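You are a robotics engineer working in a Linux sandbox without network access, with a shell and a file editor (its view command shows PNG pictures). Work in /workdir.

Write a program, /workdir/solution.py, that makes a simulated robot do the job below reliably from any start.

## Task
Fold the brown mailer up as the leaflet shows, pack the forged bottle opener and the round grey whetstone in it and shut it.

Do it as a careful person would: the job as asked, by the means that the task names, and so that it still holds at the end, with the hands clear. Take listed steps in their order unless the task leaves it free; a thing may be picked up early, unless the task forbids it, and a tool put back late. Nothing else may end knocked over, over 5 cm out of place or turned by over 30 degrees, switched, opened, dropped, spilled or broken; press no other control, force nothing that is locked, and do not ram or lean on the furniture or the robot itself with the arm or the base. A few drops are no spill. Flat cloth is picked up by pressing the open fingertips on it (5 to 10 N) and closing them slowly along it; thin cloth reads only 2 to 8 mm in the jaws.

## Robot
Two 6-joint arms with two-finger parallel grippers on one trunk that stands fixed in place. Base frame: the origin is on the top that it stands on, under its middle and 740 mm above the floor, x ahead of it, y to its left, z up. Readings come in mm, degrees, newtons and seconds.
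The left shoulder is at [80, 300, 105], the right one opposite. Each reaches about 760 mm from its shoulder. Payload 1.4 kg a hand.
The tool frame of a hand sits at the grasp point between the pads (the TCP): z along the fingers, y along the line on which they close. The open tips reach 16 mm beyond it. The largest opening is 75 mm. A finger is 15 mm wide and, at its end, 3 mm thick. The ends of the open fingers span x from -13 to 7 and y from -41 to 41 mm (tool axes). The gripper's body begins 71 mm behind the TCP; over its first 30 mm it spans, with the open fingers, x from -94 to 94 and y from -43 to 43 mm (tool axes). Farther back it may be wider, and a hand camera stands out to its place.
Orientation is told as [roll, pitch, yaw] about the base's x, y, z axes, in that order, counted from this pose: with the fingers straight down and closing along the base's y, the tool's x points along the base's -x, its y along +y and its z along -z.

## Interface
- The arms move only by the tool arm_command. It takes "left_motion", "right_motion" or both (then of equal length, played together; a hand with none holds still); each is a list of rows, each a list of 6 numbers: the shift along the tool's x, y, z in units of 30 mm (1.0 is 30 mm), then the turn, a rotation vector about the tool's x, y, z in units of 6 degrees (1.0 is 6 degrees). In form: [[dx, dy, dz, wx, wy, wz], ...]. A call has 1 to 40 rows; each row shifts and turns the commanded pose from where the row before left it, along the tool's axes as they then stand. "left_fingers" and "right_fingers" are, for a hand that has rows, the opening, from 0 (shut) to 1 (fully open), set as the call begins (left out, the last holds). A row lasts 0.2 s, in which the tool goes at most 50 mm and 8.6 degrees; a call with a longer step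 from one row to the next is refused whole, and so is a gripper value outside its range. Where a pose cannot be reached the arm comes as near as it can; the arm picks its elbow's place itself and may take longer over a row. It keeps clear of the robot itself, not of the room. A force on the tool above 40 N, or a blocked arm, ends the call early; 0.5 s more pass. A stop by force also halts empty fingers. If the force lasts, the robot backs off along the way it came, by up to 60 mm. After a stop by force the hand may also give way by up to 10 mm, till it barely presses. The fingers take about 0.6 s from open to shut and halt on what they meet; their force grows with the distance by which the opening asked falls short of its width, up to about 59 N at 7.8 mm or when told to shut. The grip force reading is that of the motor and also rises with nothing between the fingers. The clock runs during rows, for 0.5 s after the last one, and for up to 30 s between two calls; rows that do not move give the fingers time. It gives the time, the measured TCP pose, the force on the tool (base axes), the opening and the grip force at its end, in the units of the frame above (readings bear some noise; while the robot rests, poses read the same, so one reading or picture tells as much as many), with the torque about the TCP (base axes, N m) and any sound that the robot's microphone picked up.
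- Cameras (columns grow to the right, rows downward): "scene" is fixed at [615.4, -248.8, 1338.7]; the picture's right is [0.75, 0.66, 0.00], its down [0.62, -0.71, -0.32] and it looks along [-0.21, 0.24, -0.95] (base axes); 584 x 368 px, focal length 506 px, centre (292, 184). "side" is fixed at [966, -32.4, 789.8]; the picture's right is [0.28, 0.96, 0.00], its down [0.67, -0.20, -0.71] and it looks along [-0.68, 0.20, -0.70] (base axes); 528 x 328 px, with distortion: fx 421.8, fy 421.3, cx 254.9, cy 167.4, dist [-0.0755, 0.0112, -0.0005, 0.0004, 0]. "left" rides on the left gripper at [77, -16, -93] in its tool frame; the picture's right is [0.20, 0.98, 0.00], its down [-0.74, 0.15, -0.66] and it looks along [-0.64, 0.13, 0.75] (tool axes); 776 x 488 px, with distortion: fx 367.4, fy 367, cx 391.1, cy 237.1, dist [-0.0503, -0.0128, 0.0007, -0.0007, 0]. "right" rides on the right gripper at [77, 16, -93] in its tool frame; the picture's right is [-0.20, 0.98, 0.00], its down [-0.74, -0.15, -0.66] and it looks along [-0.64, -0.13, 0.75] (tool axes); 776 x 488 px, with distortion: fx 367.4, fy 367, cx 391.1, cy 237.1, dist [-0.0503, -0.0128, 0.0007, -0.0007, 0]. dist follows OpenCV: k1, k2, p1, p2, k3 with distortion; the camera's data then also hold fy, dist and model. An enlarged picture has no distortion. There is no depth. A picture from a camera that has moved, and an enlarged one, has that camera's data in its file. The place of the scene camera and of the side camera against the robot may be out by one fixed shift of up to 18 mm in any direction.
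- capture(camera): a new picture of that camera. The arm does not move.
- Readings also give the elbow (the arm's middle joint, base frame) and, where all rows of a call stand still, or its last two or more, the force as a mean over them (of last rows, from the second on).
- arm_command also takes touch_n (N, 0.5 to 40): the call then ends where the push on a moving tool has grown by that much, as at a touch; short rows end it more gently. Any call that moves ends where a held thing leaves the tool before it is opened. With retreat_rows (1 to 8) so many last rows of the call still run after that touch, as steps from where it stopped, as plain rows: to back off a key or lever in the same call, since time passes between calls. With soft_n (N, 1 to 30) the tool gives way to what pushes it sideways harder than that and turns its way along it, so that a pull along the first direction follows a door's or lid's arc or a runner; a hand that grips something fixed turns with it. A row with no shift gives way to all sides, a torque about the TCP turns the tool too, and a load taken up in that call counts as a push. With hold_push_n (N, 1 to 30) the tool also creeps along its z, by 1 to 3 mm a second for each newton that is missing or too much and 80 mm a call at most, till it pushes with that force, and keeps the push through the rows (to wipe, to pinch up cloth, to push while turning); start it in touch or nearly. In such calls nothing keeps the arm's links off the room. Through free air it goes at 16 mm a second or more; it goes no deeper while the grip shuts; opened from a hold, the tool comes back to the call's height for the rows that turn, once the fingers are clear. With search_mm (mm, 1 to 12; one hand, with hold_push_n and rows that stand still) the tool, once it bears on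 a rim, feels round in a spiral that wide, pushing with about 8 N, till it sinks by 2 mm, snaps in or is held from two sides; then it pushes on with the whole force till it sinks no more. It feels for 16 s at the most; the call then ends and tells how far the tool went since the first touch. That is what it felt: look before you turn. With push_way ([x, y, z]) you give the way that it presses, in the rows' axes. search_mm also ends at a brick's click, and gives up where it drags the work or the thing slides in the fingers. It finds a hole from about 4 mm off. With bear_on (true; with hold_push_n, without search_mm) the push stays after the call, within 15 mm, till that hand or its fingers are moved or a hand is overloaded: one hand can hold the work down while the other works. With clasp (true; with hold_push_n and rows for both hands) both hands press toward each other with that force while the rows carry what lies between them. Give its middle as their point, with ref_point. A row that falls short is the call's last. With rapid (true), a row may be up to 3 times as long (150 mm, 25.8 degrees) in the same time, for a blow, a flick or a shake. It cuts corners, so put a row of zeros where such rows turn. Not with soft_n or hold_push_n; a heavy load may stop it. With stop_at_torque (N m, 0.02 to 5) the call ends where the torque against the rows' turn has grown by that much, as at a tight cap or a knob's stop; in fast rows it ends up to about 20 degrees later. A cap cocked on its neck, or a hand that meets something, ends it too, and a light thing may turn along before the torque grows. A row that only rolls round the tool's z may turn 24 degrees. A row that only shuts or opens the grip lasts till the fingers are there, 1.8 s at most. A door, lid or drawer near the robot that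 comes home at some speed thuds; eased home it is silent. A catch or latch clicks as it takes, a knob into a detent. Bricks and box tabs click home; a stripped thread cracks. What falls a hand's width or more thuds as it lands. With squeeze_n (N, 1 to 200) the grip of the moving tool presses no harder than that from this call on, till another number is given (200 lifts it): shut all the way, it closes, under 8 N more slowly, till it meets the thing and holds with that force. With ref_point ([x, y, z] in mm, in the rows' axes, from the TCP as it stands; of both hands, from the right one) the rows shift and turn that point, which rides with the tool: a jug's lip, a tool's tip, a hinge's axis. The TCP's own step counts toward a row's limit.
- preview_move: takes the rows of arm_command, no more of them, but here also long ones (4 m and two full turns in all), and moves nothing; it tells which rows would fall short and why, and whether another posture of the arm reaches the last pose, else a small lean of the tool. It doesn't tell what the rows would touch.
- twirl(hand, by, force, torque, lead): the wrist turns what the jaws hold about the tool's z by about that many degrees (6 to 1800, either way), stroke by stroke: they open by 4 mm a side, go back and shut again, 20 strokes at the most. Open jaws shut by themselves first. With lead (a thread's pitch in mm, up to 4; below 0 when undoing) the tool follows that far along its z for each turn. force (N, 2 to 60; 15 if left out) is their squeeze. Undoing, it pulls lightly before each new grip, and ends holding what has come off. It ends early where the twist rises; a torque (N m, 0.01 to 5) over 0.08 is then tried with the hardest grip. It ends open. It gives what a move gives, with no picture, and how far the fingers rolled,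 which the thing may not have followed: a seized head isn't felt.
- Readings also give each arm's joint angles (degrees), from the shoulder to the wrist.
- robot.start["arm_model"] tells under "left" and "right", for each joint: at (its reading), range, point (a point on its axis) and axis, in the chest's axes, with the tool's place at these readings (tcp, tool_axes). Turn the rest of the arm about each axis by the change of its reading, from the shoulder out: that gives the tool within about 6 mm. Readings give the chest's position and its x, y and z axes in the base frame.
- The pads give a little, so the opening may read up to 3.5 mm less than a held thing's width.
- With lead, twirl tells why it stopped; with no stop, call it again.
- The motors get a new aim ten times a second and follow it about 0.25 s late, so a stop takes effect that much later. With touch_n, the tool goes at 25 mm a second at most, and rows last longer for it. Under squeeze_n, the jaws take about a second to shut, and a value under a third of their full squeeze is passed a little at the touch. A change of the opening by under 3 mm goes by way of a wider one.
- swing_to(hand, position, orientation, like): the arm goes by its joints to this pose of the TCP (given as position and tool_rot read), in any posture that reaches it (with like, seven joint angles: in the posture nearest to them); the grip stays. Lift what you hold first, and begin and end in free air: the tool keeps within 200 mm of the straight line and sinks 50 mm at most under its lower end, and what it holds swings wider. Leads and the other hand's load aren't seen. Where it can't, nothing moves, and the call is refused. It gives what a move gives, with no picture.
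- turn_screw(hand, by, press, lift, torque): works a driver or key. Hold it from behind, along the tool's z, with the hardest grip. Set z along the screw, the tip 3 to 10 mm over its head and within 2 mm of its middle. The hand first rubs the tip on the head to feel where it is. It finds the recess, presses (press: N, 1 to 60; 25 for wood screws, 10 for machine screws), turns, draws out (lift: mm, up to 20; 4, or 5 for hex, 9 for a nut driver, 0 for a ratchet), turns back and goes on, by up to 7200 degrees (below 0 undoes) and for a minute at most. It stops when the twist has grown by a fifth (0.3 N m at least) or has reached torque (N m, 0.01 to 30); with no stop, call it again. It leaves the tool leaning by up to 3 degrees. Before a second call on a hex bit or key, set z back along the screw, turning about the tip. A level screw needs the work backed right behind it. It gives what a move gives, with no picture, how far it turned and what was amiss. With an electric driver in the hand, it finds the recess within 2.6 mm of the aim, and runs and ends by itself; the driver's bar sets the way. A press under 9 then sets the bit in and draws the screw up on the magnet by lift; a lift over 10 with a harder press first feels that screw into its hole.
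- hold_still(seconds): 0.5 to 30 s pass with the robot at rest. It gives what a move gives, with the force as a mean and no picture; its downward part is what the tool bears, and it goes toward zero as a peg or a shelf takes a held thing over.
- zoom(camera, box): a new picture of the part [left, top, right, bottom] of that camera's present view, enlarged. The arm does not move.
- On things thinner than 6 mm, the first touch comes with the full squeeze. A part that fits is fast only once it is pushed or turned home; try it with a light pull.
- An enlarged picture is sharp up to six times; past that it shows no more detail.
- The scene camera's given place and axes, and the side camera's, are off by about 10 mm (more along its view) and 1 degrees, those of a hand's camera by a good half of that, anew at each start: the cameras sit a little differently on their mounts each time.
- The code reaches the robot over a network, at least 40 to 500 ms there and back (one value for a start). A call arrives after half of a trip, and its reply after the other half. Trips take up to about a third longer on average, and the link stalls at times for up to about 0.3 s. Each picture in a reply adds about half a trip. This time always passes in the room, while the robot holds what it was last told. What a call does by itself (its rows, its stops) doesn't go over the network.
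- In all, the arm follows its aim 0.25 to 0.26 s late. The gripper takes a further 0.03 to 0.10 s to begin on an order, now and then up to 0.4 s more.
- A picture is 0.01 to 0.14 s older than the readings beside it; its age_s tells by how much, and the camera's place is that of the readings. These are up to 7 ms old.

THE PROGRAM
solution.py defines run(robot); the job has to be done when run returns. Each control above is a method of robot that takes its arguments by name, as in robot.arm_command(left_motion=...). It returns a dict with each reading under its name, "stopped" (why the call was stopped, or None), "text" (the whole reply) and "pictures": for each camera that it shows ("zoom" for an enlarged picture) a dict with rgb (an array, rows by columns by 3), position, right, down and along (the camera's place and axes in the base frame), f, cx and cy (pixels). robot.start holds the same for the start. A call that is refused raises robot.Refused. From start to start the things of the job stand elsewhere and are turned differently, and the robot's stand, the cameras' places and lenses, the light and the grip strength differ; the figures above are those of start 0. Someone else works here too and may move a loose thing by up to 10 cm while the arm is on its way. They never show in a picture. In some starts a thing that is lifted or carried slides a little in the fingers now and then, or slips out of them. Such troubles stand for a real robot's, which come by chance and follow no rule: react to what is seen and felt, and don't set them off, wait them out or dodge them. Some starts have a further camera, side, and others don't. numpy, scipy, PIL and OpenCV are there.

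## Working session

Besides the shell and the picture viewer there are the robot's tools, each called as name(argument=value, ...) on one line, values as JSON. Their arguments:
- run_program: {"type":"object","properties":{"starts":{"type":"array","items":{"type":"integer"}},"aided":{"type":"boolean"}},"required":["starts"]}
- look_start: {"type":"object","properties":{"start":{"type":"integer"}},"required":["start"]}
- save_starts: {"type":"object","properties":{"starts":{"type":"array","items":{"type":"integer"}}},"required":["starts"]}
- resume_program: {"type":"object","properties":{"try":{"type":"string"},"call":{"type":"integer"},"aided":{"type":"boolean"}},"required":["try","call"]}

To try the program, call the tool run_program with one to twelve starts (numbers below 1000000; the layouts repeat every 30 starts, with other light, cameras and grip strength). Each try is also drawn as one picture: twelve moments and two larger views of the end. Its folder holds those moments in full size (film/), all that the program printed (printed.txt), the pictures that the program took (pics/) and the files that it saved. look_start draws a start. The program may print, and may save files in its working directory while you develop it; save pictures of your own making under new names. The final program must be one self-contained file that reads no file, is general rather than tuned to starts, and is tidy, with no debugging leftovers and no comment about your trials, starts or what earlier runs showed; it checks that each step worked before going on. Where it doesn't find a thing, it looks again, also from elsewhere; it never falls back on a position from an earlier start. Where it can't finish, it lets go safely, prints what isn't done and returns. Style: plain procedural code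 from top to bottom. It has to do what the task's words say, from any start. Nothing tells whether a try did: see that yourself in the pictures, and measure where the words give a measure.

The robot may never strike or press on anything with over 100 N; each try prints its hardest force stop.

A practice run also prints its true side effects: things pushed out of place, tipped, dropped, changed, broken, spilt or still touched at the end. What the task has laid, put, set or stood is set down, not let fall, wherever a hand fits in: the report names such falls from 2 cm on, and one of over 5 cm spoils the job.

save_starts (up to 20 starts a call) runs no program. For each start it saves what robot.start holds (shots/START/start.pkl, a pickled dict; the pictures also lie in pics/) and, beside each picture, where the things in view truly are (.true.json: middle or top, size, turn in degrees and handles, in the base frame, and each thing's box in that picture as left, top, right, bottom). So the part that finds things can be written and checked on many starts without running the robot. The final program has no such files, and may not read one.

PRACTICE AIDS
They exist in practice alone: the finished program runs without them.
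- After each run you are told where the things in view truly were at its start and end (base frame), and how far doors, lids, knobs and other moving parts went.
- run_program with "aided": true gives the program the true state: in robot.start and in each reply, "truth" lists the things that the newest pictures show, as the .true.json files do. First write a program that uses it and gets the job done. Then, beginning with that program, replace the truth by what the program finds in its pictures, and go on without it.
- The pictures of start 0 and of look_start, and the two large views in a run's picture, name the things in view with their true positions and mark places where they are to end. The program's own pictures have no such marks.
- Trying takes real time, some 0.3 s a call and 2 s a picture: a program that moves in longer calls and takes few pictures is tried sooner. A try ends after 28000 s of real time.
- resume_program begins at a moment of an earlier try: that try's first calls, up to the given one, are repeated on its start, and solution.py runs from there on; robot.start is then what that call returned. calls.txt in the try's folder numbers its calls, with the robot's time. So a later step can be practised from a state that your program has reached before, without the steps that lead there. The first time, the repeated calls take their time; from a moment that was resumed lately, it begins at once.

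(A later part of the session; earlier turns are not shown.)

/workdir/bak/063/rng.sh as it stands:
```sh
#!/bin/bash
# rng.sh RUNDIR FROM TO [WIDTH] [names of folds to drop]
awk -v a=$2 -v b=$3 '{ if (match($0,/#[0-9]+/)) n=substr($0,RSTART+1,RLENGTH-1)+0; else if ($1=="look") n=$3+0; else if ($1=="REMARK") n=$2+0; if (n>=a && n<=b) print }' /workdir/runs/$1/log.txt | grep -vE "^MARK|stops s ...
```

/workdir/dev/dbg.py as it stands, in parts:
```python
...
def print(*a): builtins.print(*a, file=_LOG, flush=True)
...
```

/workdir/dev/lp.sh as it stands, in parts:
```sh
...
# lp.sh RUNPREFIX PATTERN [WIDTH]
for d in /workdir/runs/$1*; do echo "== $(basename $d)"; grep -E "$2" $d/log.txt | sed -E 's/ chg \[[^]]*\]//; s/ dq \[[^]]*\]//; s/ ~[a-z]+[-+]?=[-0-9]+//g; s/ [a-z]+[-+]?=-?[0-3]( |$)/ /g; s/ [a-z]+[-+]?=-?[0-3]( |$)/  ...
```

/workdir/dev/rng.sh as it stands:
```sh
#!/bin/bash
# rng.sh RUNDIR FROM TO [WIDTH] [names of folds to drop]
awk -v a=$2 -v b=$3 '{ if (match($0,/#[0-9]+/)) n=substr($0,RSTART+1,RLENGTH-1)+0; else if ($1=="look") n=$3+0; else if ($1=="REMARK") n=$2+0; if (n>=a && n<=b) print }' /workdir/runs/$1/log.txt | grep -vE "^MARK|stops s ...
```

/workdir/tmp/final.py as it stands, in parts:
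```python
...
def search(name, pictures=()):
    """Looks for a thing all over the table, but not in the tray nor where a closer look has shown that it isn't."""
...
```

```bash
cd /workdir && dev/rng.sh 068_start94 205 290 170 'fe|be|lid|tuck|wing' | head -90
```

```text
 look left 205 503 0.82 [228.4 0.3 -89.3] back=71(1) back ear-=81(0)
ear #205 L [-156 39 54] w0 off [-1 1 0] | [235 6 -88] front=70 back=70
DONE turn the left ears in #207 | [235 6 -88]
 look left 209 709 0.76 [228.3 0.6 -89.9] front=71(0)
holding #211 L [-42 -63 28] w2 off [-4 0 -4] | [235 6 -88] front=71 back=70
 look right 214 701 0.78 [251.8 33.1 -88.4] back=70(0)
shifted #214 R [246 1 77] w24 off [1 0 -2] L [-44 -60 30] w2 off [-4 -2 -3] | [255 39 -88] 3.0 1 front=76 back=70
tipped #215 L [-58 -59 53] w2 off [-3 1 0] | [259 58 -82] 23.0 10 front=72 outer-=5 back=70
lowered #217 R [155 -4 19] w24 off [1 1 0] L [-44 -56 27] w2 off [-6 4 -5] | [268 41 -83] front=75 inner+=7 top+=7 outer+=40 back=69
raised #218 R [126 -6 44] w24 off [2 -2 -1] | [267 41 -83] front=75 outer+=73 back=69
over #220 R [88 -1 54] w60 off [3 1 3] L [-45 -47 28] w2 off [-7 4 -5] | [267 41 -83] front=90 inner+=19 top+=71 outer+=90 back=69
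caught #221 R [83 -2 53] w48 off [0 1 2] L [-45 -47 28] w2 off [-7 4 -5] | [267 41 -83] front=90 inner+=27 top+=70 outer+=90 back=69
 look left 227 470 0.62 [255.9 32.5 -88.1] front=82(1) back=70(0) front ear-=80(1) back ear-=81(1)
 look left 229 404 0.61 [256.8 33.6 -88.2] front=82(1) back=70(0) front ear-=80(1) back ear-=82(1)
landed #230 L [-103 5 54] w53 off [-2 0 -1] | [267 42 -84] front=82 inner+=27 top+=70 outer+=90
pressed #231 L [-101 10 54] w38 off [-3 8 3] | [266 42 -84] front=82 inner+=27 top+=69 outer+=90
pressed #232 L [-92 12 52] w23 off [4 12 5] | [266 41 -84] front=82 inner+=27 top+=69 outer+=91 back=70
pinch #233 R [77 1 54] w42 off [-9 5 8] | [266 40 -83] front=81 inner+=34 top+=67 outer+=90
pinch #234 R [86 1 48] w34 off [-2 6 4] | [265 43 -83] front=80 inner+=66 top+=58 outer+=89
pinch #235 R [90 0 46] w30 off [0 5 3] | [265 43 -83] front=80 inner+=86 top+=52 outer+=90
pinch #236 R [93 -4 45] w26 off [1 1 2] | [263 45 -84] front=79 inner+=100 top+=48 outer+=90
shut #237 R [91 -4 52] w21 off [-3 1 5] | [262 47 -84] 5.0 2 front=79 inner+=110 top+=43 outer+=90
roll #238 R [91 -4 52] w19 off [-3 0 5] | [262 47 -84] 4.0 1 front=79 inner+=112 top+=40 outer+=89
roll #239 R [91 -5 51] w17 off [-3 -1 4] | [262 48 -84] 3.0 1 front=79 inner+=113 top+=38 outer+=89
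roll #240 R [92 -5 50] w16 off [-3 0 3] | [262 48 -84] front=79 inner+=113 top+=38 outer+=89
roll #241 R [92 -4 51] w15 off [-2 0 4] | [262 48 -84] front=79 inner+=113 top+=37 outer+=89
roll #242 R [93 -4 52] w15 off [-2 0 5] | [262 48 -84] front=78 inner+=113 top+=37 outer+=89
back #243 R [90 -8 51] w17 off [-2 -4 -1] | [261 48 -84] front=78 inner+=113 top+=37 outer+=90
back #244 R [91 -8 51] w17 off [-2 -4 -1] | [261 48 -84] front=78 inner+=114 top+=37 outer+=90
back #245 R [91 -8 52] w17 off [-2 -4 0] | [261 48 -84] front=78 inner+=113 top+=37 outer+=90
back #246 R [91 -9 52] w18 off [-2 -4 0] | [261 48 -84] front=78 inner+=113 top+=37 outer+=90
deeper #248 R [91 -4 47] w28 off [0 -1 6] | [262 47 -84] front=78 inner+=98 top+=48 outer+=89
shut #249 R [93 -4 46] w22 off [1 -1 5] | [262 47 -84] front=78 inner+=108 top+=43 outer+=89
roll #250 R [91 -4 49] w19 off [0 -1 8] | [262 48 -84] front=77 inner+=114 top+=37 outer+=90
roll #251 R [90 -4 50] w17 off [-2 -1 9] | [262 49 -84] front=77 inner+=114 top+=36 outer+=90
roll #252 R [91 -4 51] w15 off [-1 -1 10] | [262 49 -84] front=77 inner+=114 top+=37 outer+=89
roll #253 R [91 -4 52] w14 off [-1 -1 11] | [262 49 -84] front=77 inner+=114 top+=36 outer+=89
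roll #254 R [91 -4 53] w14 off [0 -1 12] | [262 49 -84] front=77 inner+=114 top+=36 outer+=89
back #255 R [87 -7 51] w16 off [-4 -3 -1] | [261 52 -84] front=76 inner+=113 top+=36 outer+=90
back #256 R [87 -7 52] w16 off [-4 -3 -1] | [261 52 -84] front=76 inner+=114 top+=37 outer+=90
back #257 R [87 -7 52] w17 off [-4 -3 -1] | [261 52 -84] front=76 inner+=113 top+=36 outer+=90
back #258 R [87 -7 52] w17 off [-4 -3 -1] | [261 52 -84] front=76 inner+=113 top+=36 outer+=90
deeper #260 R [89 -2 46] w28 off [-2 1 5] | [262 50 -83] front=76 inner+=99 top+=46 outer+=89
shut #261 R [90 -3 46] w22 off [-1 0 5] | [262 50 -83] front=76 inner+=110 top+=42 outer+=89
roll #262 R [89 -3 49] w19 off [-1 0 8] | [262 50 -84] front=76 inner+=112 top+=37 outer+=90
roll #263 R [89 -3 50] w17 off [-1 0 9] | [262 50 -84] front=76 inner+=114 top+=36 outer+=90
roll #264 R [89 -3 51] w15 off [-1 0 10] | [262 50 -84] front=76 inner+=114 top+=36 outer+=90
roll #265 R [90 -3 52] w15 off [0 0 11] | [262 50 -83] front=76 inner+=114 top+=36 outer+=89
roll #266 R [90 -3 53] w14 off [0 0 12] | [262 50 -83] front=76 inner+=114 top+=36 outer+=89
back #267 R [87 -8 51] w16 off [-3 -5 -2] | [261 52 -84] front=76 inner+=113 top+=37 outer+=90
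back #268 R [87 -8 51] w17 off [-3 -5 -1] | [261 52 -84] front=76 inner+=113 top+=37 outer+=90
back #269 R [87 -8 52] w17 off [-3 -5 -1] | [261 52 -84] front=76 inner+=113 top+=37 outer+=90
back #270 R [87 -8 52] w18 off [-3 -6 0] | [261 52 -84] front=76 inner+=113 top+=36 outer+=90
opened #271 R [88 -4 55] w26 off [-3 -1 2] | [261 51 -84] front=75 inner+=88 top+=44 outer+=87
Trouble: the side wall's tabs did not click.
RETRY #271 | [261 51 -84] front=75 inner+=88 top+=44 outer+=87
 again scene [261.5 38.7 -79.4] 0.43871725
 look left 283 809 0.71 [253.4 37.8 -84. ] front=69(0) back=61(1) outer+=69(4) top+=38(17) inner+=28(18)
 look right 284 608 0.80 [266.3 41.9 -81.4] front=69(0) back=60(1) outer+=51(0) top+=37(6) inner+=70(5)
 look left 286 752 0.75 [264.7 43.2 -81.4] front=69(0)
holding #288 L [-39 -64 32] w2 off [-1 0 1] | [267 47 -80] 3.0 1 front=68 inner+=68 top+=39 outer+=52 back=61
```

View /workdir/runs/068_start94/film.png

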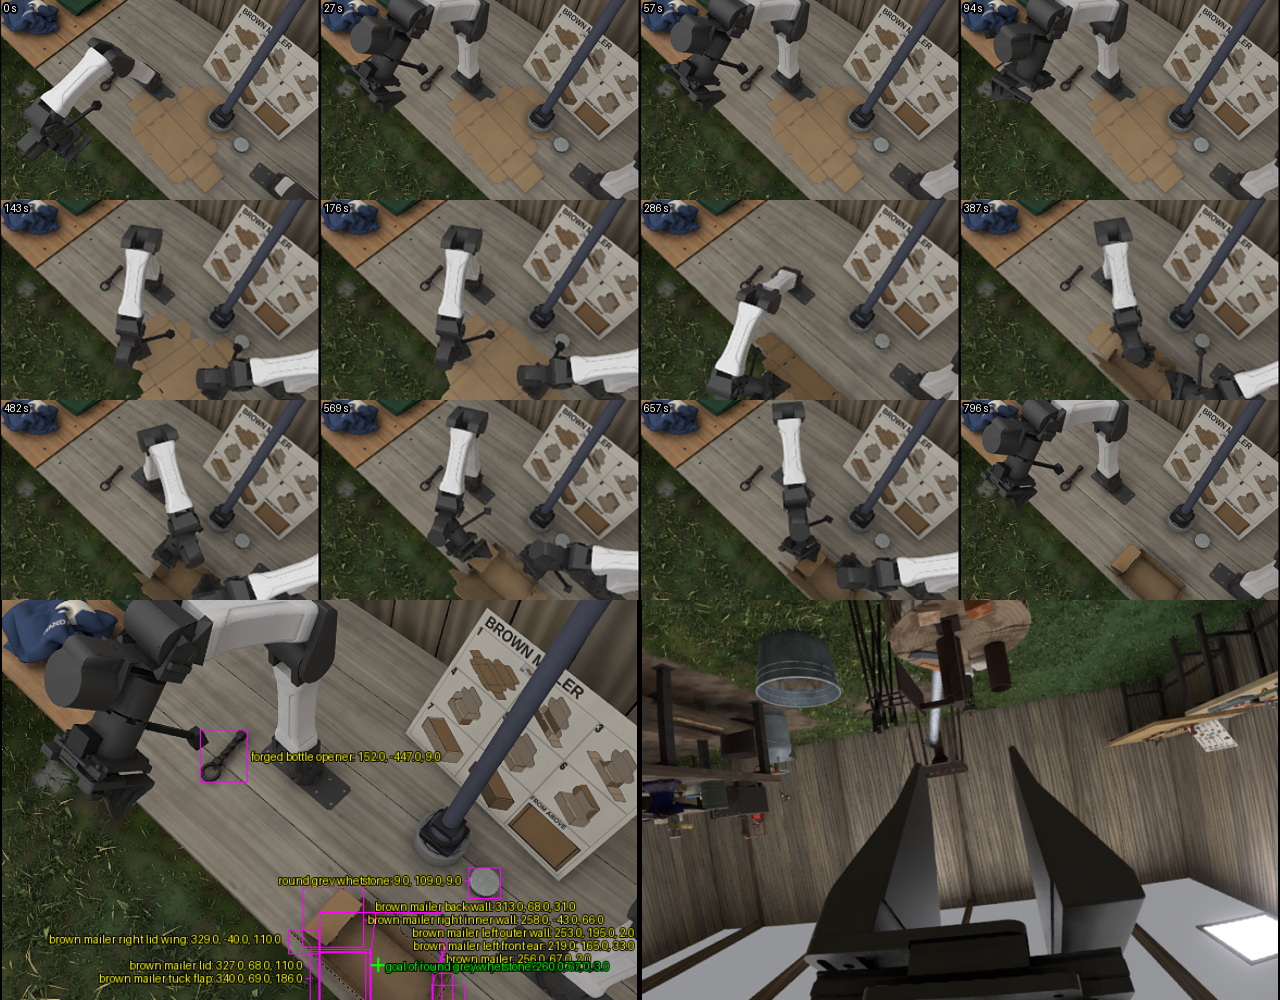

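```bash
cd /workdir && python3 - <<'EOF'
import cv2,numpy as np
a=[cv2.imread(f'runs/068_start94/fit_{n}.jpg') for n in (227,229)]
b=[cv2.imread(f'runs/068_start107/fit_{n}.jpg') for n in (183,185)]
print([x is None for x in a+b])
cv2.imwrite('tmp/a.png',np.vstack([np.hstack(a),np.hstack(b)]))
EOF
for s in 94 99 101 104 107 112 119 97; do grep -E "^(landed|pressed)" runs/068_start$s/log.txt | sed -E 's/ ~[a-z]+[-+]?=[-0-9]+//g; s/ (inner|top|outer|lid|tuck|wing)[-+]?=[-0-9]+//g; s/ +/ /g' | cut -c1-130 | head -12; done
```

```text
[False, False, False, False]
landed #230 t447 L [-103 5 54] w53 off [-2 0 -1] | box [267 42 -84] 2.0 0 fe-=79 front=82 fe+=90 be-=80 be+=102
pressed #231 t448 L [-101 10 54] w38 off [-3 8 3] | box [266 42 -84] 2.0 0 fe-=79 front=82 fe+=91 be-=82 be+=102
pressed #232 t449 L [-92 12 52] w23 off [ 4 12 5] | box [266 41 -84] 2.0 0 fe-=79 front=82 fe+=92 be-=106 back=70 be+=103
landed #305 t585 L [-108 16 53] w62 off [-6 5 -3] | box [259 54 -88] 2.0 0 fe-=69 front=88 fe+=87 be-=80 be+=81
pressed #306 t586 L [-107 10 51] w45 off [-9 5 -2] | box [258 54 -88] 2.0 0 fe-=70 fe+=87 be-=81 be+=81
pressed #307 t587 L [-110 -10 32] w27 off [-15 -10 -15] | box [250 54 -84] 2.0 0 fe-=70 fe+=84 be-=92 be+=82
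landed #313 t596 L [-106 8 57] w65 off [-1 2 1] | box [250 55 -84] 2.0 0 fe-=70 fe+=84 be-=82 be+=81
pressed #314 t598 L [-104 8 56] w49 off [-4 5 3] | box [250 55 -84] 2.0 0 fe-=74 fe+=84 be-=82 be+=84
pressed #315 t599 L [-92 5 49] w28 off [3 5 3] | box [250 55 -84] 2.0 0 fe-=92 fe+=84 be-=112 back=91 be+=88
landed #355 t668 L [-110 5 53] w53 off [-3 2 -2] | box [258 60 -89] 2.0 0 fe-=63 fe+=87 be-=80 be+=84
pressed #356 t669 L [-109 4 49] w37 off [-8 3 -2] | box [258 60 -89] 2.0 0 fe-=69 fe+=87 be-=80 be+=85
pressed #357 t670 L [-103 3 45] w22 off [-7 3 -1] | box [258 60 -89] 2.0 0 fe-=82 fe+=87 be-=89 be+=87
landed #182 t371 L [-102 2 56] w52 off [-1 -2 1] | box [267 40 -88] 2.0 0 fe-=82 front=80 be-=78 fe+=89 be+=96
pressed #183 t372 L [-101 -1 52] w38 off [-3 -3 1] | box [267 40 -88] 2.0 0 fe-=83 be-=79 fe+=89 be+=89
pressed #184 t373 L [-101 -2 48] w24 off [-6 -2 1] | box [267 40 -88] 2.0 0 fe-=85 be-=82 fe+=89 be+=89
landed #200 t409 L [-107 1 50] w48 off [-5 -3 -4] | box [254 33 -90] 2.0 0 fe-=83 be-=78 be+=100 fe+=90
pressed #201 t410 L [-103 -3 47] w34 off [-5 -5 -4] | box [254 33 -90] 2.0 0 fe-=88 be-=83 be+=90 fe+=90
pressed #202 t411 L [-99 -3 44] w25 off [-4 -3 -3] | box [254 33 -90] 2.0 0 fe-=95 be-=93 be+=90 fe+=90
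landed #326 t419 L [-105 -3 52] w48 off [-4 -5 -3] | box [252 31 -91] 2.0 0 be+=92 be-=74 fe-=81 fe+=89
pressed #327 t420 L [-103 -5 48] w35 off [-5 -6 -3] | box [252 31 -91] 2.0 0 be+=89 be-=76 fe-=84 fe+=89
pressed #328 t421 L [-101 -4 45] w24 off [-6 -4 -2] | box [252 31 -91] 2.0 0 be+=89 be-=82 fe-=89 fe+=89
landed #186 t369 L [-101 4 57] w52 off [0 0 1] | box [249 40 -86] 2.0 0 fe-=81 front=82 be-=81 fe+=89 be+=96
pressed #187 t370 L [-99 0 53] w39 off [-1 -2 1] | box [249 40 -86] 2.0 0 fe-=82 be-=83 fe+=89 be+=89
pressed #188 t371 L [-96 -1 49] w24 off [-1 -1 2] | box [249 40 -86] 2.0 0 fe-=89 be-=87 fe+=89 be+=89
landed #200 t390 L [-103 6 52] w50 off [-3 0 -3] | box [250 36 -90] 2.0 0 be+=100 fe+=89 be-=82 fe-=79
pressed #201 t391 L [-101 3 49] w37 off [-4 0 -2] | box [250 36 -90] 2.0 0 be+=98 fe+=89 be-=85 fe-=82
pressed #202 t392 L [-98 1 45] w24 off [-3 1 -1] | box [250 36 -90] 2.0 0 be+=89 fe+=89 be-=93 fe-=89
landed #183 t363 L [-103 4 55] w51 off [-3 0 0] | box [260 61 -86] 2.0 0 be+=100 be-=84 fe+=89 fe-=80
pressed #184 t364 L [-101 1 51] w38 off [-4 -1 0] | box [260 61 -86] 2.0 0 be+=90 be-=85 fe+=89 fe-=81
pressed #185 t365 L [-99 -1 47] w24 off [-4 -1 1] | box [260 61 -86] 2.0 0 be+=89 be-=89 fe+=89 fe-=87
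landed #261 t540 L [-102 3 55] w50 off [-1 -1 0] | box [252 44 -89] 2.0 0 fe-=85 fe+=89 be-=76 be+=99
pressed #262 t541 L [-102 -1 51] w36 off [-3 -3 -1] | box [252 44 -89] 2.0 0 fe-=85 fe+=89 be-=78 be+=89
pressed #263 t542 L [-100 -3 47] w25 off [-5 -3 1] | box [252 44 -89] 2.0 0 fe-=88 fe+=89 be-=83 be+=89
```

View /workdir/tmp/a.png

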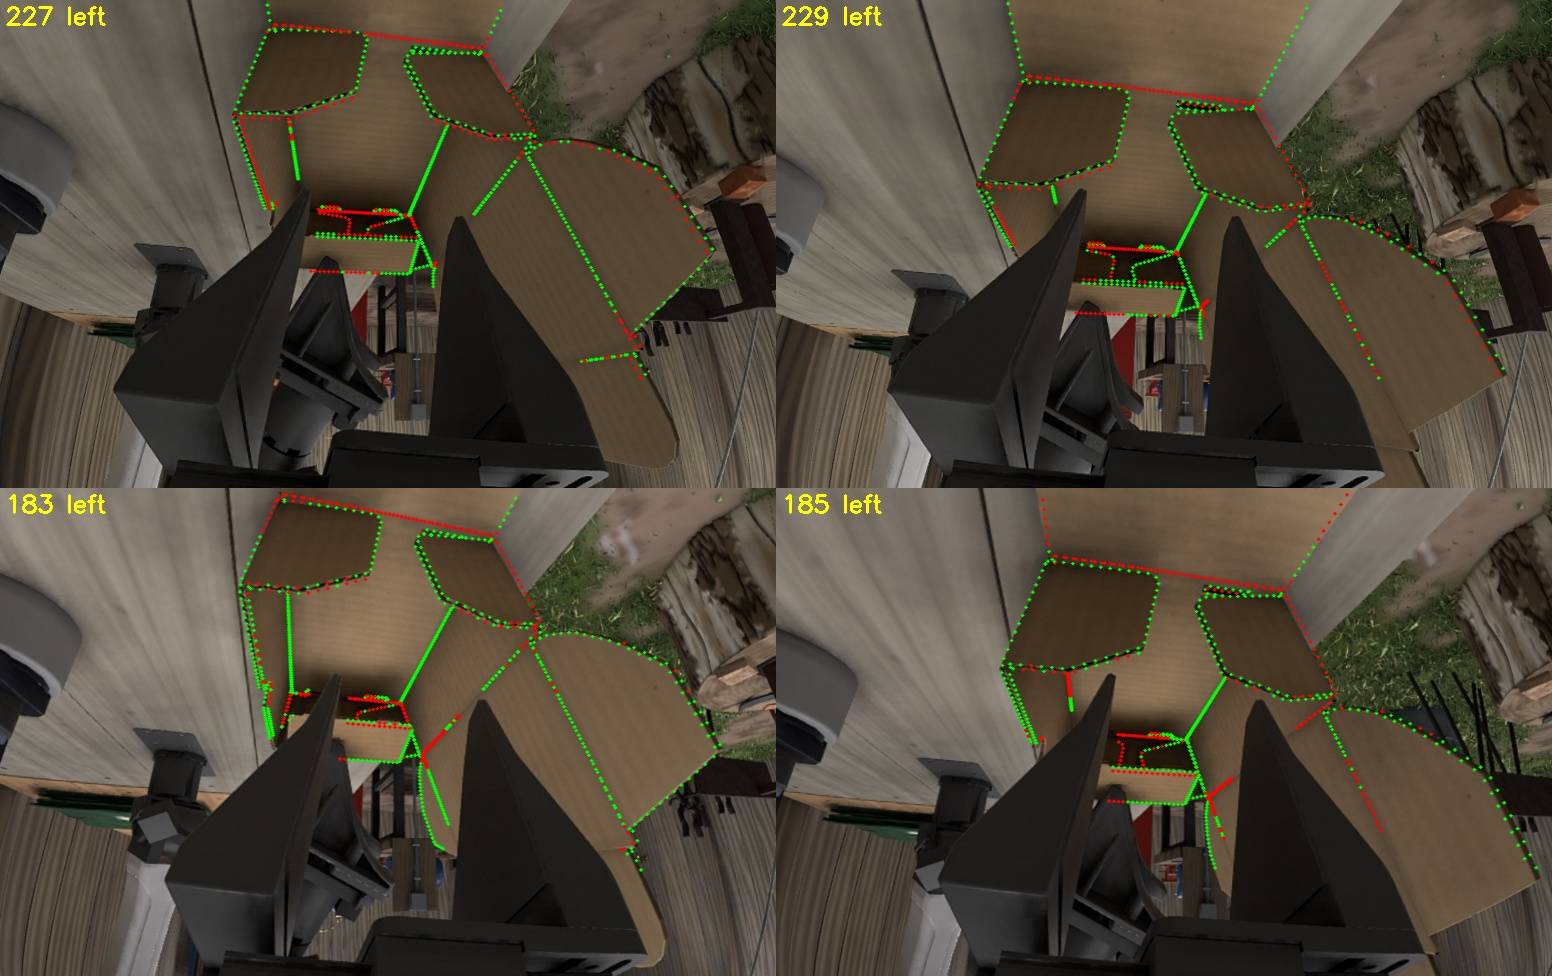

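```bash
cd /workdir && cat > tmp/q7.py <<'EOF'
import pickle,glob,sys,re
for d in sorted(sum((glob.glob(f'/workdir/runs/{r}_*') for r in sys.argv[1:]),[])):
    try: L=open(d+'/log.txt').read().split('\n')
    except: continue
    g=lambda l,k:(re.search(r'[ ~]'+re.escape(k)+r'=(-?\d+)',l) or [0,'?'])[1]
    ov=[g(l,'back') for l in L if l.startswith('over') and ' R ' in l][:4]
    fr=[g(l,'back') for l in L if l.startswith(('free','ear '))]
    i=[k for k,l in enumerate(L) if l.startswith('caught')]
    if not i: continue
    c=L[i[0]]; p=[l for l in L[i[0]:] if l.startswith(('landed','pressed'))][:3]
    print(d[-11:],'peak',ov[-1:],'rest',fr[:7],'| caught',g(c,'back'),g(c,'top+'),g(c,'inner+'),'|',[(g(l,'back'),g(l,'be+'),re.search(r'off \[([^]]*)\]',l)[1]) for l in p])
EOF
python3 tmp/q7.py 065 068 | tr -d "'" | sed -E 's/ +/ /g' | cut -c1-200; cat dev/side.sh; sed -n 1,160p dev/sim.py | cut -c1-220 | head -60
```

```text
065_start62 peak [138] rest [71, 71, 72, 72, 72, 70, 91] | caught 71 70 23 | [(71, 101, -6 -1 -3), (71, 95, -9 -2 -3), (71, 89, -9 -2 -2)]
065_start69 peak [138] rest [70, 70, 70, 71, 71, 70] | caught 70 66 38 | [(69, 98, -2 1 0), (69, 99, 1 9 4), (69, 99, -6 -1 -11)]
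065_start75 peak [138] rest [71, 71, 71, 74, 74, 74, 91] | caught 73 67 27 | [(73, 100, 0 0 1), (73, 89, 0 -4 0), (73, 90, -1 -2 1)]
065_start77 peak [138] rest [71, 71, 71, 72, 72, 71, 91] | caught 72 67 33 | [(72, 98, -2 2 2), (72, 89, -3 -2 1), (72, 89, -5 -1 2)]
065_start79 peak [138] rest [71, 71, 71, 74, 74, 73, 91] | caught 73 69 28 | [(73, 99, -1 0 0), (73, 89, -3 -5 -2), (73, 89, -4 -3 -1)]
065_start80 peak [138] rest [71, 71, 71, 74, 74, 74, 91] | caught 74 68 26 | [(74, 99, 3 0 4), (74, 90, 3 -3 3), (74, 90, 4 -1 4)]
065_start81 peak [138] rest [71, 71, 71, 72, 72, 71, 91] | caught 71 69 27 | [(72, 100, -3 -3 -1), (72, 92, -3 -4 0), (72, 89, -7 -3 0)]
065_start82 peak [138] rest [71, 71, 71, 69, 69, 72, 91] | caught 72 70 24 | [(72, 100, -1 -2 -1), (72, 89, -5 -4 -2), (72, 89, -4 -3 -1)]
065_start83 peak [138] rest [71, 71, 71, 70, 70, 72, 91] | caught 72 71 25 | [(73, 95, -3 -4 -3), (73, 89, -4 -5 -3), (73, 89, -2 -4 -2)]
065_start86 peak [138] rest [71, 71, 71, 72, 72, 71, 91] | caught 71 68 29 | [(71, 99, -5 1 -2), (71, 89, -7 -1 -2), (71, 89, -9 -1 -1)]
065_start87 peak [138] rest [71, 71, 71, 73, 73, 72, 91] | caught 72 67 35 | [(72, 99, -2 -2 -2), (72, 94, -3 -3 -1), (72, 90, -5 -2 0)]
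065_start88 peak [138] rest [70, 70, 70, 72, 72, 74, 91] | caught 73 68 27 | [(73, 99, -1 -1 1), (73, 89, -3 -4 0), (73, 90, -5 -3 0)]
68_start101 peak [138] rest [71, 71, 71, 73, 73, 73, 91] | caught 74 69 24 | [(74, 100, -5 -3 -4), (74, 90, -5 -5 -4), (74, 90, -4 -3 -3)]
68_start104 peak [138] rest [71, 71, 71, 71, 71, 75, 91] | caught 75 72 21 | [(75, 92, -4 -5 -3), (75, 89, -5 -6 -3), (75, 89, -6 -4 -2)]
68_start107 peak [138] rest [71, 71, 71, 73, 73, 72, 91] | caught 71 66 38 | [(71, 96, 0 0 1), (71, 89, -1 -2 1), (71, 89, -1 -1 2)]
68_start112 peak [138] rest [70, 70, 71, 70, 70, 71, 91] | caught 71 69 27 | [(71, 100, -3 0 -3), (71, 98, -4 0 -2), (71, 89, -3 1 -1)]
68_start119 peak [139] rest [72, 72, 72, 73, 73, 72, 91] | caught 72 69 26 | [(72, 100, -3 0 0), (72, 90, -4 -1 0), (72, 89, -4 -1 1)]
068_start94 peak [138] rest [70, 70, 70, 72, 72, 70] | caught 69 70 27 | [(69, 102, -2 0 -1), (69, 102, -3 8 3), (70, 103, 4 12 5)]
068_start97 peak [36] rest [35, 71, 71, 71, 72, 72, 73] | caught 73 70 23 | [(73, 99, -1 -1 0), (73, 89, -3 -3 -1), (73, 89, -5 -3 1)]
068_start99 peak [138] rest [70, 70, 70, 72, 72, 73, 91] | caught 73 68 32 | [(73, 96, -1 -2 1), (73, 89, -3 -3 1), (73, 89, -6 -2 1)]
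#!/bin/bash
cd /workdir; python3 dev/build.py e33; S=${S:-8} MU=${MU:-0.55} MT=.27 python3 dev/sim.py 250 4 -90 "$@" | grep -vE "^ +outer=|SIM click|MARK" | sed -E 's/ ~?(outer|top|inner|fe|be)-=[-0-9]+//g; s/ t[0-9]+ / /; s/ +/ /g; s/\[ /[/g; s/\| box//; s/~//g' | sed -E "s, L \[[^]]*\] w[0-9]+ off \[[^]]*\],,; s, \[[0-9]{3} [^]]*\] [0-9]+ [0-9]+,," | cut -c1-150
"""My own rough replica (measured sizes, guessed card law) for checking motions: sim.py [x y yaw] [fold=deg ...]"""
import sys,os,time,pickle,numpy as np,cv2,mujoco
from scipy.spatial.transform import Rotation as Ro
from scipy.spatial import ConvexHull
os.chdir('/workdir/tmp'); G={}
exec(compile(open(os.environ.get('SOL','/workdir/solution.py')).read(),'solution','exec'),G)
PANELS,NAMES,SIDE,FINGER,forward,inverse=[G[k] for k in('PANELS','NAMES','SIDE','FINGER','forward','inverse')]
sys.path.insert(0,'/workdir/dev'); import selfc; MARGIN=selfc.make(G)
R0=np.diag([-1.,1,-1]); MU=float(os.environ.get('MU',1.2)); KC=float(os.environ.get('KC',.7)); MT=float(os.environ.get('MT',.33))
def f(v): return ' '.join('%.6g'%x for x in np.ravel(v))
def bx(x0,x1,y0,y1,z0,z1): return np.array([(x,y,z) for x in(x0,x1) for y in(y0,y1) for z in(z0,z1)],float)
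def cyl(a,b,r,n=10):
    a,b=np.array(a,float),np.array(b,float); d=(b-a)/np.linalg.norm(b-a); u=np.cross(d,[.3,.5,.8]); u/=np.linalg.norm(u); v=np.cross(d,u)
    return np.array([p+r*(np.cos(t)*u+np.sin(t)*v) for p in(a,b) for t in np.arange(n)*2*np.pi/n])
GEO={}; assets=[]
def geom(name,P,col,extra=''):
    GEO[name]=(P,col); assets.append(f'<mesh name="{name}" vertex="{f(P/1000)}"/>'); return f'<geom name="{name}" type="mesh" mesh="{name}" {extra}/>'
def inert(m,p=(0,0,0),i=1e-3): return f'<inertial mass="{m}" pos="{f(p)}" diaginertia="{i} {i} {i}"/>'
def arm(h):
    s=SIDE[h]; c=(90,90,100) if s>0 else (110,90,70); E=f'contype="{2 if s>0 else 4}" conaffinity="{13 if s>0 else 11}" priority="1" friction="{MU} .005 .0001"'
    fl=np.radians([.33,.75,.5,.33,.5,.5])*[80,80,80,10,10,10]; dm=[5,5,5,1,1,1]
    J=lambda i,ax:f'<joint name="{h}{i}" axis="{f(ax)}" damping="{dm[i]}" frictionloss="{fl[i]}" armature="{.03 if i<3 else .005}" solreffriction=".004 1" solimpfriction=".99 .999 .001"/>'
    fo=252.24*np.array([-np.sin(np.radians(13.76)),0,np.cos(np.radians(13.76))]); fing=''
    for sd in(-1,1):
        S=G['finger_points'](0,sd); gs=''.join(geom(f'{h} finger{sd} {i}',np.r_[S[i],S[i+1]],c,E) for i in range(len(S)-1))+geom(f'{h} finger{sd} root',bx(-85,10,0,sd*26,-71,-57),c,E)
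        fing+=f'<body name="{h}f{sd}" gravcomp="1">{inert(.07,i=1e-4)}<joint name="{h}f{sd}" type="slide" axis="0 {sd} 0" range="0 .0375" damping="30" armature=".3" solreflimit=".004 1"/>{gs}</body>'
    hand=geom(h+' rail',bx(-94,10,-43,43,-92,-71),c,E)+geom(h+' motor',cyl((-44,0,-90),(-44,0,-195),30),c,E)+geom(h+' camera',bx(70,104,-16*s-17,-16*s+17,-122,-86),c,E)+geom(h+' stalk',cyl((-20,0,-122),(80,-16*s,-112),9,
    return f'''<body gravcomp="1" pos="{f([.06,.3*s,.105])}">{inert(.5)}{J(0,(0,0,-s))}{geom(h+' base',cyl((0,0,-100),(0,0,35),50),c,'contype="0" conaffinity="9"')}
<body gravcomp="1" pos=".02 0 0">{inert(1.4,(0,0,.13),.01)}{J(1,(0,1,0))}{geom(h+' upper',cyl((0,0,0),(0,0,290),40),(200,200,200),E)}
<body gravcomp="1" pos="0 0 .264">{inert(1,fo/2000,.006)}{J(2,(0,1,0))}{geom(h+' fore',cyl((-50,0,0),fo*1.1,33),(200,200,200),E)}
<body gravcomp="1" pos="{f(fo/1000)}">{inert(.45,(0,0,.05))}{J(3,(0,1,0))}{geom(h+' wrist',cyl((0,0,-20),(0,0,74),36),c,E)}{geom(h+' wrist motor',cyl((-100,0,74),(30,0,74),30),c,E)}
<body gravcomp="1" pos="0 0 .074">{inert(.35)}{J(4,(-s,0,0))}
<body gravcomp="1">{inert(.1)}{J(5,(0,0,-s))}<body name="{h}" gravcomp="1" pos=".0441 0 .1659">{inert(.6,(-.03,0,-.1))}{hand}{fing}</body></body></body></body></body></body></body>'''
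def panel(n,origin):
    par,(px,py),(dx,dy),out=PANELS[n]; o=np.array([px,py,1.5]) if par else np.array([0,0,1.5]); out=np.array(out,float)
    P=np.array([(x,y,z) for x,y in out for z in(0,3)])-o; a=ConvexHull(out).volume
    j=f'<joint name="{n}" axis="{dy} {-dx} 0" stiffness="{KC*hl(n)/1000}" damping="{.06*KC*hl(n)/1000}" armature="2e-5" frictionloss="{.12*hl(n)/1000}" range="{-5 if n=="lid" else -12} {175 if n[-4:-1] in ("ear","ing") o
    col=(215,165,110) if n[:3] in('bas','lid','out') else (225,140,90) if 'ear' in n or 'wing' in n else (195,170,120)
    if not par: j+='<geom name="sole" type="box" size=".0983 .054 .0016" mass="1e-4" contype="0" conaffinity="8"/>'
    return f'<body name="{n}" pos="{f((o-origin)/1000)}">{j}{geom(n,P,col,f"""mass="{a*8e-7}" contype="1" conaffinity="15" """)}'+''.join(panel(k,o) for k in NAMES if PANELS[k][0]==n)+'</body>'
def hl(n): return {'fro':190,'bac':190,'lid':175,'tuc':165,'out':105,'top':99,'inn':98,'win':92}[n[:3]] if 'ear' not in n else 53
THINGS=[('opener',bx(-66,66,-9,9,-8.5,8.5),(50,50,50)),('stone',cyl((0,0,-8.5),(0,0,8.5),27.5,14),(170,170,170))]
body=arm('left')+arm('right')+panel('base',np.zeros(3))+''.join(f'<body name="{n}" pos="{-.3} {.2*i-.1} .009"><freejoint name="{n}"/><geom type="box" size="{".066 .009 .0085" if i==0 else ".019 .019 .0085"}" mass=".001" 
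post=geom('post',cyl((10,0,4),(10,0,25),55),(60,60,90),'contype="8" conaffinity="7"')+geom('pole',cyl((10,0,25),(10,0,700),16),(60,60,90),'contype="8" conaffinity="7"')
act=''.join(f'<position name="{h}{i}" joint="{h}{i}" kp="{80 if i<3 else 10}"/>' for h in SIDE for i in range(6))+''.join(f'<position name="{h}f" joint="{h}f1" kp="30000" forcerange="-100 100"/>' for h in SIDE)
ex=''.join(f'<exclude body1="{a}" body2="{b}"/>' for t in'+-' for a,b in(('outer'+t,'inner'+t),('base','inner'+t)))
m=mujoco.MjModel.from_xml_string(f'''<mujoco><option timestep=".002" integrator="implicitfast" cone="elliptic" impratio="10"/><default><geom friction="{MT} .005 .0001" solref=".004 1" solimp=".95 .99 .001"/></default>
<asset>{''.join(assets)}</asset><worldbody><geom name="table" type="plane" size="2 2 .1" contype="8" conaffinity="7"/>{post}{body}</worldbody><contact>{ex}</contact>
<equality>{''.join(f'<joint joint1="{h}f1" joint2="{h}f-1" solref=".004 1" solimp=".99 .999 .001"/>' for h in SIDE)}</equality><actuator>{act}</actuator></mujoco>''')
d=mujoco.MjData(m); QA={h:[m.joint(f'{h}{i}').qposadr[0] for i in range(6)] for h in SIDE}; HI=[m.joint(n).qposadr[0] for n in NAMES[1:]]
FACES={}
for n,(P,c) in GEO.items():
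    H=ConvexHull(P); F={}
    for s_,e in zip(H.simplices,H.equations): F.setdefault(tuple(np.round(e,3)),set()).update(s_)
    FACES[n]=[(np.array(e[:3]),list(i)) for e,i in F.items()]
def render(eye,at,size=(400,280),span=420,label=''):
    eye,at=np.array(eye,float),np.array(at,float); a=at-eye; D=np.linalg.norm(a); a/=D; r=np.cross(a,[0,0,1]); r/=np.linalg.norm(r); M=np.stack([r,np.cross(a,r),a]); W,H=size; fo=W*D/span
    im=np.full((H,W,3),235,np.uint8); Z=np.zeros((H,W))
    for n,(P,c) in GEO.items():
        b=m.geom(n).bodyid[0]; R=d.xmat[b].reshape(3,3); Q=(P@R.T+d.xpos[b]*1000-eye)@M.T
```

```bash
cd /workdir && for s in 94 99; do grep -E "^(nearer|cranked|left|over|flat|free) " runs/068_start$s/log.txt | head -10 | sed -E 's/ ~[a-z]+[-+]?=[-0-9]+//g; s/ +/ /g' | cut -c1-190; done; sed -n 60,160p dev/sim.py | cut -c1-260
```

```text
nearer #152 t242 R [ 23 -42 35] w3 off [-2 8 2] | box [204 6 -89] 2.0 1 front=90
cranked #156 t252 R [ 28 83 127] w3 off [ 3 -16 -3] L [-52 84 3] w0 off [-2 2 1] | box [259 6 -89] 54.0 92 front=29 outer-=2 back=92
left #157 t256 R [ 28 84 128] w3 off [ 3 -15 -3] | box [260 6 -89] 54.0 92 front=29 outer-=1 back=92
over #158 t257 R [ 27 114 120] w3 off [ 2 -8 1] | box [275 6 -89] 52.0 108 front=18 back=108
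over #159 t258 R [ 27 144 103] w3 off [ 2 1 -1] | box [290 6 -89] 44.0 126 front=4 back=126
over #160 t259 R [ 26 158 88] w3 off [ 1 -1 1] | box [297 6 -89] 38.0 136 back=136
over #161 t260 R [ 27 164 83] w3 off [ 2 -2 6] | box [299 6 -89] 37.0 139 front=-1 outer+=-2 back=138 lid=1
flat #163 t291 R [ 18 -49 39] w3 off [-7 2 6] | box [204 14 -89] 4.0 3 front=89 back=70
free #169 t302 | box [233 7 -88] 2.0 0 front=43 back=70
free #170 t302 | box [233 7 -88] 2.0 0 front=43 back=70
nearer #104 t165 R [ 22 -43 36] w2 off [-3 7 2] | box [212 3 -91] 2.0 0 front=91
cranked #108 t174 R [ 25 83 128] w2 off [ 0 -16 -2] L [-51 84 2] w0 off [-1 2 0] | box [267 3 -91] 54.0 94 front=27 back=94 outer-=2
left #109 t178 R [ 26 86 129] w2 off [ 1 -13 -1] | box [271 1 -91] 54.0 93 front=27 back=93
over #110 t179 R [ 28 114 122] w2 off [ 3 -8 3] | box [286 0 -93] 52.0 106 front=20 back=106
over #111 t180 R [ 27 139 110] w2 off [ 2 -4 6] | box [298 0 -93] 47.0 120 front=12 back=120
over #112 t182 R [ 26 161 90] w2 off [1 2 2] | box [310 -1 -93] 38.0 136 back=136
over #113 t183 R [ 26 165 85] w2 off [ 1 -2 9] | box [311 -1 -93] 37.0 138 back=138 outer+=-2
flat #115 t213 R [ 21 -48 38] w2 off [-4 3 5] | box [214 7 -92] 3.0 2 front=91 back=70
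free #121 t224 | box [242 3 -89] 2.0 0 front=44 back=70
free #122 t224 | box [242 3 -89] 2.0 0 front=44 back=70
        b=m.geom(n).bodyid[0]; R=d.xmat[b].reshape(3,3); Q=(P@R.T+d.xpos[b]*1000-eye)@M.T
        if Q[:,2].min()<50: continue
        U=Q[:,:2]/Q[:,2:]*fo+[W/2,H/2]
        for nn,i in FACES[n]:
            N=M@R@nn; k=N@Q[i[0]]
            if k>=0: continue
            x0,y0=np.maximum(U[i].min(0).astype(int)-1,0); x1,y1=np.minimum(U[i].max(0).astype(int)+2,[W,H])
            if x1<=x0 or y1<=y0: continue
            mk=np.zeros((y1-y0,x1-x0),np.uint8); hull=cv2.convexHull(np.round((U[i]-[x0,y0])*16).astype(np.int32)); cv2.fillConvexPoly(mk,hull,1,8,4); cv2.polylines(mk,[hull],True,2,1,8,4)
            iz=np.minimum((N[0]*(np.arange(x0,x1)-W/2)[None]/fo+N[1]*(np.arange(y0,y1)-H/2)[:,None]/fo+N[2])/k,1/Q[i,2].min())
            ok=(mk>0)&(iz>Z[y0:y1,x0:x1]); Z[y0:y1,x0:x1][ok]=iz[ok]; sh=.65+.35*abs((R@nn)@[.3,.4,.87])
            im[y0:y1,x0:x1][ok]=(np.array(c[::-1])*sh*np.where(mk[ok]==2,.6,1)[:,None]).astype(np.uint8)
    cv2.putText(im,label,(4,16),0,.5,(0,0,200),1); return im
class Sim:
    class Refused(Exception): pass
    def __init__(s,box,folds={}):
        s.cmd={}; s.open={h:.0375 for h in SIDE}; s.sq={h:59 for h in SIDE}; f0=np.array([folds.get(n,0.) for n in NAMES[1:]]); s.rest=np.maximum(f0-7,0); s.peak=np.where(f0>0,(f0+1)/.6,0); s.shots=[]; s.latched={}; s.hits={}
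        for h in SIDE:
            q=np.array([0,24.8,75,80,90,0.]); d.qpos[QA[h]]=np.radians(q-[0,0,0,0,90,0]); s.cmd[h]=forward(h,q)
            for sd in(1,-1): d.joint(f'{h}f{sd}').qpos=.0375
        s.q={h:d.qpos[QA[h]].copy() for h in SIDE}; d.qpos[HI]=np.radians(f0)
        d.joint('box').qpos=[box[0]/1000,box[1]/1000,.0015,np.cos(np.radians(box[2]/2)),0,0,np.sin(np.radians(box[2]/2))]; mujoco.mj_forward(m,d); s.start=s.reply()
    def folds(s): return dict(zip(NAMES[1:],np.degrees(d.qpos[HI])))
    def box(s): R=d.body('base').xmat.reshape(3,3); return np.r_[d.body('base').xpos[:2]*1000,np.degrees(np.arctan2(R[1,0],R[0,0]))],np.degrees(np.arccos(min(R[2,2],1)))
    def reply(s):
        r={'time':d.time,'stopped':None,'text':'','pictures':{}}
        for h in SIDE:
            r[h+'_position']=d.body(h).xpos*1000; r[h+'_tool_rot']=Ro.from_matrix(d.body(h).xmat.reshape(3,3)@R0).as_euler('xyz',degrees=True)
            r[h+'_joint angles']=np.insert(np.degrees(d.qpos[QA[h]])+[0,0,0,0,90,0],2,0); r[h+'_width']=round(max(d.joint(h+'f1').qpos[0]*2000,0),1); r[h+'_grip_force']=0
        b,t=s.box(); F=s.folds()
        r['truth']=[{'name':'brown mailer','centre':[*b[:2],round(d.body('base').xpos[2]*1000)],'yaw':b[2],'tilt':round(t)}]+[{'name':k,'now':F[v]} for k,v in G['TN'].items()]
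        return r
    def tick(s,goal):
        for h in SIDE:
            s.q[h]+=(goal[h]-s.q[h])*.12; i=m.actuator(h+'0').id; d.ctrl[i:i+6]=s.q[h]; a=m.actuator(h+'f'); c=d.ctrl[a.id] if d.time else .0375
            d.ctrl[a.id]=c+np.clip((s.open[h] or -.004)-c,-.0012,.0012); a.forcerange=[-2*s.sq[h],100]
        th=np.degrees(d.qpos[HI]); want=.6*th-6; s.rest=np.maximum(s.rest,want*.8); s.rest+=np.maximum(want-s.rest,0)*.02/3
        s.peak=np.maximum(s.peak,th)
        for i,n in enumerate(NAMES[1:]):
            if not any(i in ii for ii in s.latched.values()): m.jnt_stiffness[m.joint(n).id]=.88*hl(n)/1000/np.radians(max(.46*s.peak[i]+7,14))
        for t in'+-':
            ii=[NAMES.index(k+t)-1 for k in('outer','top','inner')]; P=d.body('inner'+t); e=d.body('base').xmat.reshape(3,3).T@(P.xpos+P.xmat.reshape(3,3)@[float(t+'.0564'),0,0]-d.body('base').xpos)*1000
            if t not in s.latched and abs(e[0])>89 and abs(e[0])<96 and e[2]<4.5 and th[ii[2]]>40:
                s.latched[t]=ii; G['print']('   SIM click',t); G['state']['clicks']+=2
                for i in ii: m.joint(NAMES[i+1]).stiffness=5
        if len(s.latched)==2:
            s.latched['tray']=[i for i,n in enumerate(NAMES[1:]) if n[:3] not in('lid','tuc','win')]
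            for i in s.latched['tray']: j=m.joint(NAMES[i+1]); j.stiffness=20; j.damping=.3; j.armature=2e-3; m.geom(NAMES[i+1]).contype=16; m.geom(NAMES[i+1]).conaffinity=7
            m.geom('base').contype=16; m.geom('base').conaffinity=7
        for ii in s.latched.values(): s.rest[ii]=90
        m.qpos_spring[HI]=np.radians(s.rest); mujoco.mj_step(m,d,10)
        for i,c in enumerate(d.contact):
            a,b=m.geom(c.geom1).name,m.geom(c.geom2).name; ra,rb=a.startswith(('left','right')),b.startswith(('left','right'))
            if ra or rb:
                if not ra: a,b=b,a
                F=np.zeros(6); mujoco.mj_contactForce(m,d,i,F)
                if F[0]>.05: k=(a,b); s.hits[k]=max(s.hits.get(k,0),F[0])
    def run(s,T):
        goal={h:np.radians(inverse(h,*s.cmd[h])[0]-[0,0,0,0,90,0]) for h in SIDE}; old=getattr(s,'goal',goal); n=int(round(T/.02))
        for i in range(n): s.tick({h:old[h]+(goal[h]-old[h])*min((i+1)/10,1) for h in SIDE})
        s.goal=goal
    def arm_command(s,**k):
        s.hits={}; s.run(.2); worst=(99,'')
        for h in SIDE:
            if h+'_fingers' in k: s.open[h]=k[h+'_fingers']*.0375
            if 'squeeze_n' in k and h+'_motion' in k: s.sq[h]=min(k['squeeze_n'],59)
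        for i in range(len(k.get('left_motion') or k['right_motion'])):
            for h in SIDE:
                if h+'_motion' in k: r=np.array(k[h+'_motion'][i]); p,R=s.cmd[h]; s.cmd[h]=(p+R@r[:3]*30,R@Ro.from_rotvec(np.radians(r[3:]*6)).as_matrix())
            s.run(.2); worst=min(worst,MARGIN(*[inverse(h,*s.cmd[h])[0] for h in SIDE]))
        if worst[0]<15: G['print']('   SIM SELF %.0f %s'%worst)
        s.run(.7 if 'squeeze_n' not in k else 2)
        bad={f'{a}/{b}':round(float(v),1) for(a,b),v in s.hits.items() if 'finger' not in a or b.startswith(('left','right','po')) or (b=='table' and a[-1]!='0') or os.environ.get('ALL')}
        if bad: G['print']('   SIM HIT',bad)
        return s.reply()
    def hold_still(s,seconds): s.run(seconds); return s.reply()
    def preview_move(s,**k):
        for h in SIDE:
            if h+'_motion' in k:
                p,R=s.cmd[h]
                for r in np.array(k[h+'_motion']):
                    p,R=p+R@r[:3]*30,R@Ro.from_rotvec(np.radians(r[3:]*6)).as_matrix(); c=dict(s.cmd); c[h]=(p,R)
                    if MARGIN(*[inverse(g,*c[g])[0] for g in SIDE])[0]<10: return {'text':'fall short'}
        return {'text':''}
    def put(s,n,x,y,yaw): d.joint(n).qpos=[x/1000,y/1000,.009,np.cos(np.radians(yaw/2)),0,0,np.sin(np.radians(yaw/2))]; mujoco.mj_forward(m,d)
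    def thing(s,n): b=d.body('opener' if 'opener' in n else 'stone'); R=b.xmat.reshape(3,3); return np.r_[b.xpos[:2]*1000,np.degrees(np.arctan2(R[1,0],R[0,0]))],b.xpos[2]*1000
    def capture(s,camera): s.run(.2); return {'text':''}
    def shot(s,label,eye=(250,-600,450),at=(0,0,50),span=480):
        b,_=s.box(); B=G['spin']((0,0,1),b[2]); c=np.r_[b[:2],0]; s.shots.append(render(c+B@eye,c+B@at,span=span,label=str(label)))
def look(h,loose=None,*a,**k):
    G['call']('capture',camera=h); st=G['state']; st['belief'][:3]=S.box()[0]+rng.normal(0,NOISE,3)*[1,1,.3]; F=S.folds()
    st['folds']={**st['folds'],**{n:F[n]+rng.normal(0,NOISE*2) for n in loose or {}}}; return {'good':200,'share':.8}
if __name__=='__main__':
    a=[x for x in sys.argv[1:] if '=' not in x]; NOISE=float(os.environ.get('NOISE',0)); rng=np.random.default_rng(int(os.environ.get('SEED',0)))
    F={}
    for x in sys.argv[1:]:
        if '=' in x: k,v=x.split('='); F.update({n:float(v) for n in NAMES if n==k or n[:-1]==k.replace('_',' ') or n==k.replace('_',' ')})
    S=Sim([float(x) for x in a],F); G.update(look=look,picture=lambda c:None,find_mailer=lambda *a:(S.box()[0],.8),find_mount=lambda h:True,find_thing=lambda n,*a:(S.thing(n)[0],.8),shot=S.shot,BLOB=None,SIM=S,dump=lambda:0); t=time.time(); G['run'](S)
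    print(open('log.txt').read(),'sim %.0f s, real %.0f s'%(d.time,time.time()-t))
    if S.shots:
        c=3 if len(S.shots)<=9 else 4; I=S.shots+[S.shots[0]*0]*(-len(S.shots)%c); cv2.imwrite('s.png',np.vstack([np.hstack(I[i:i+c]) for i in range(0,len(I),c)]))
```

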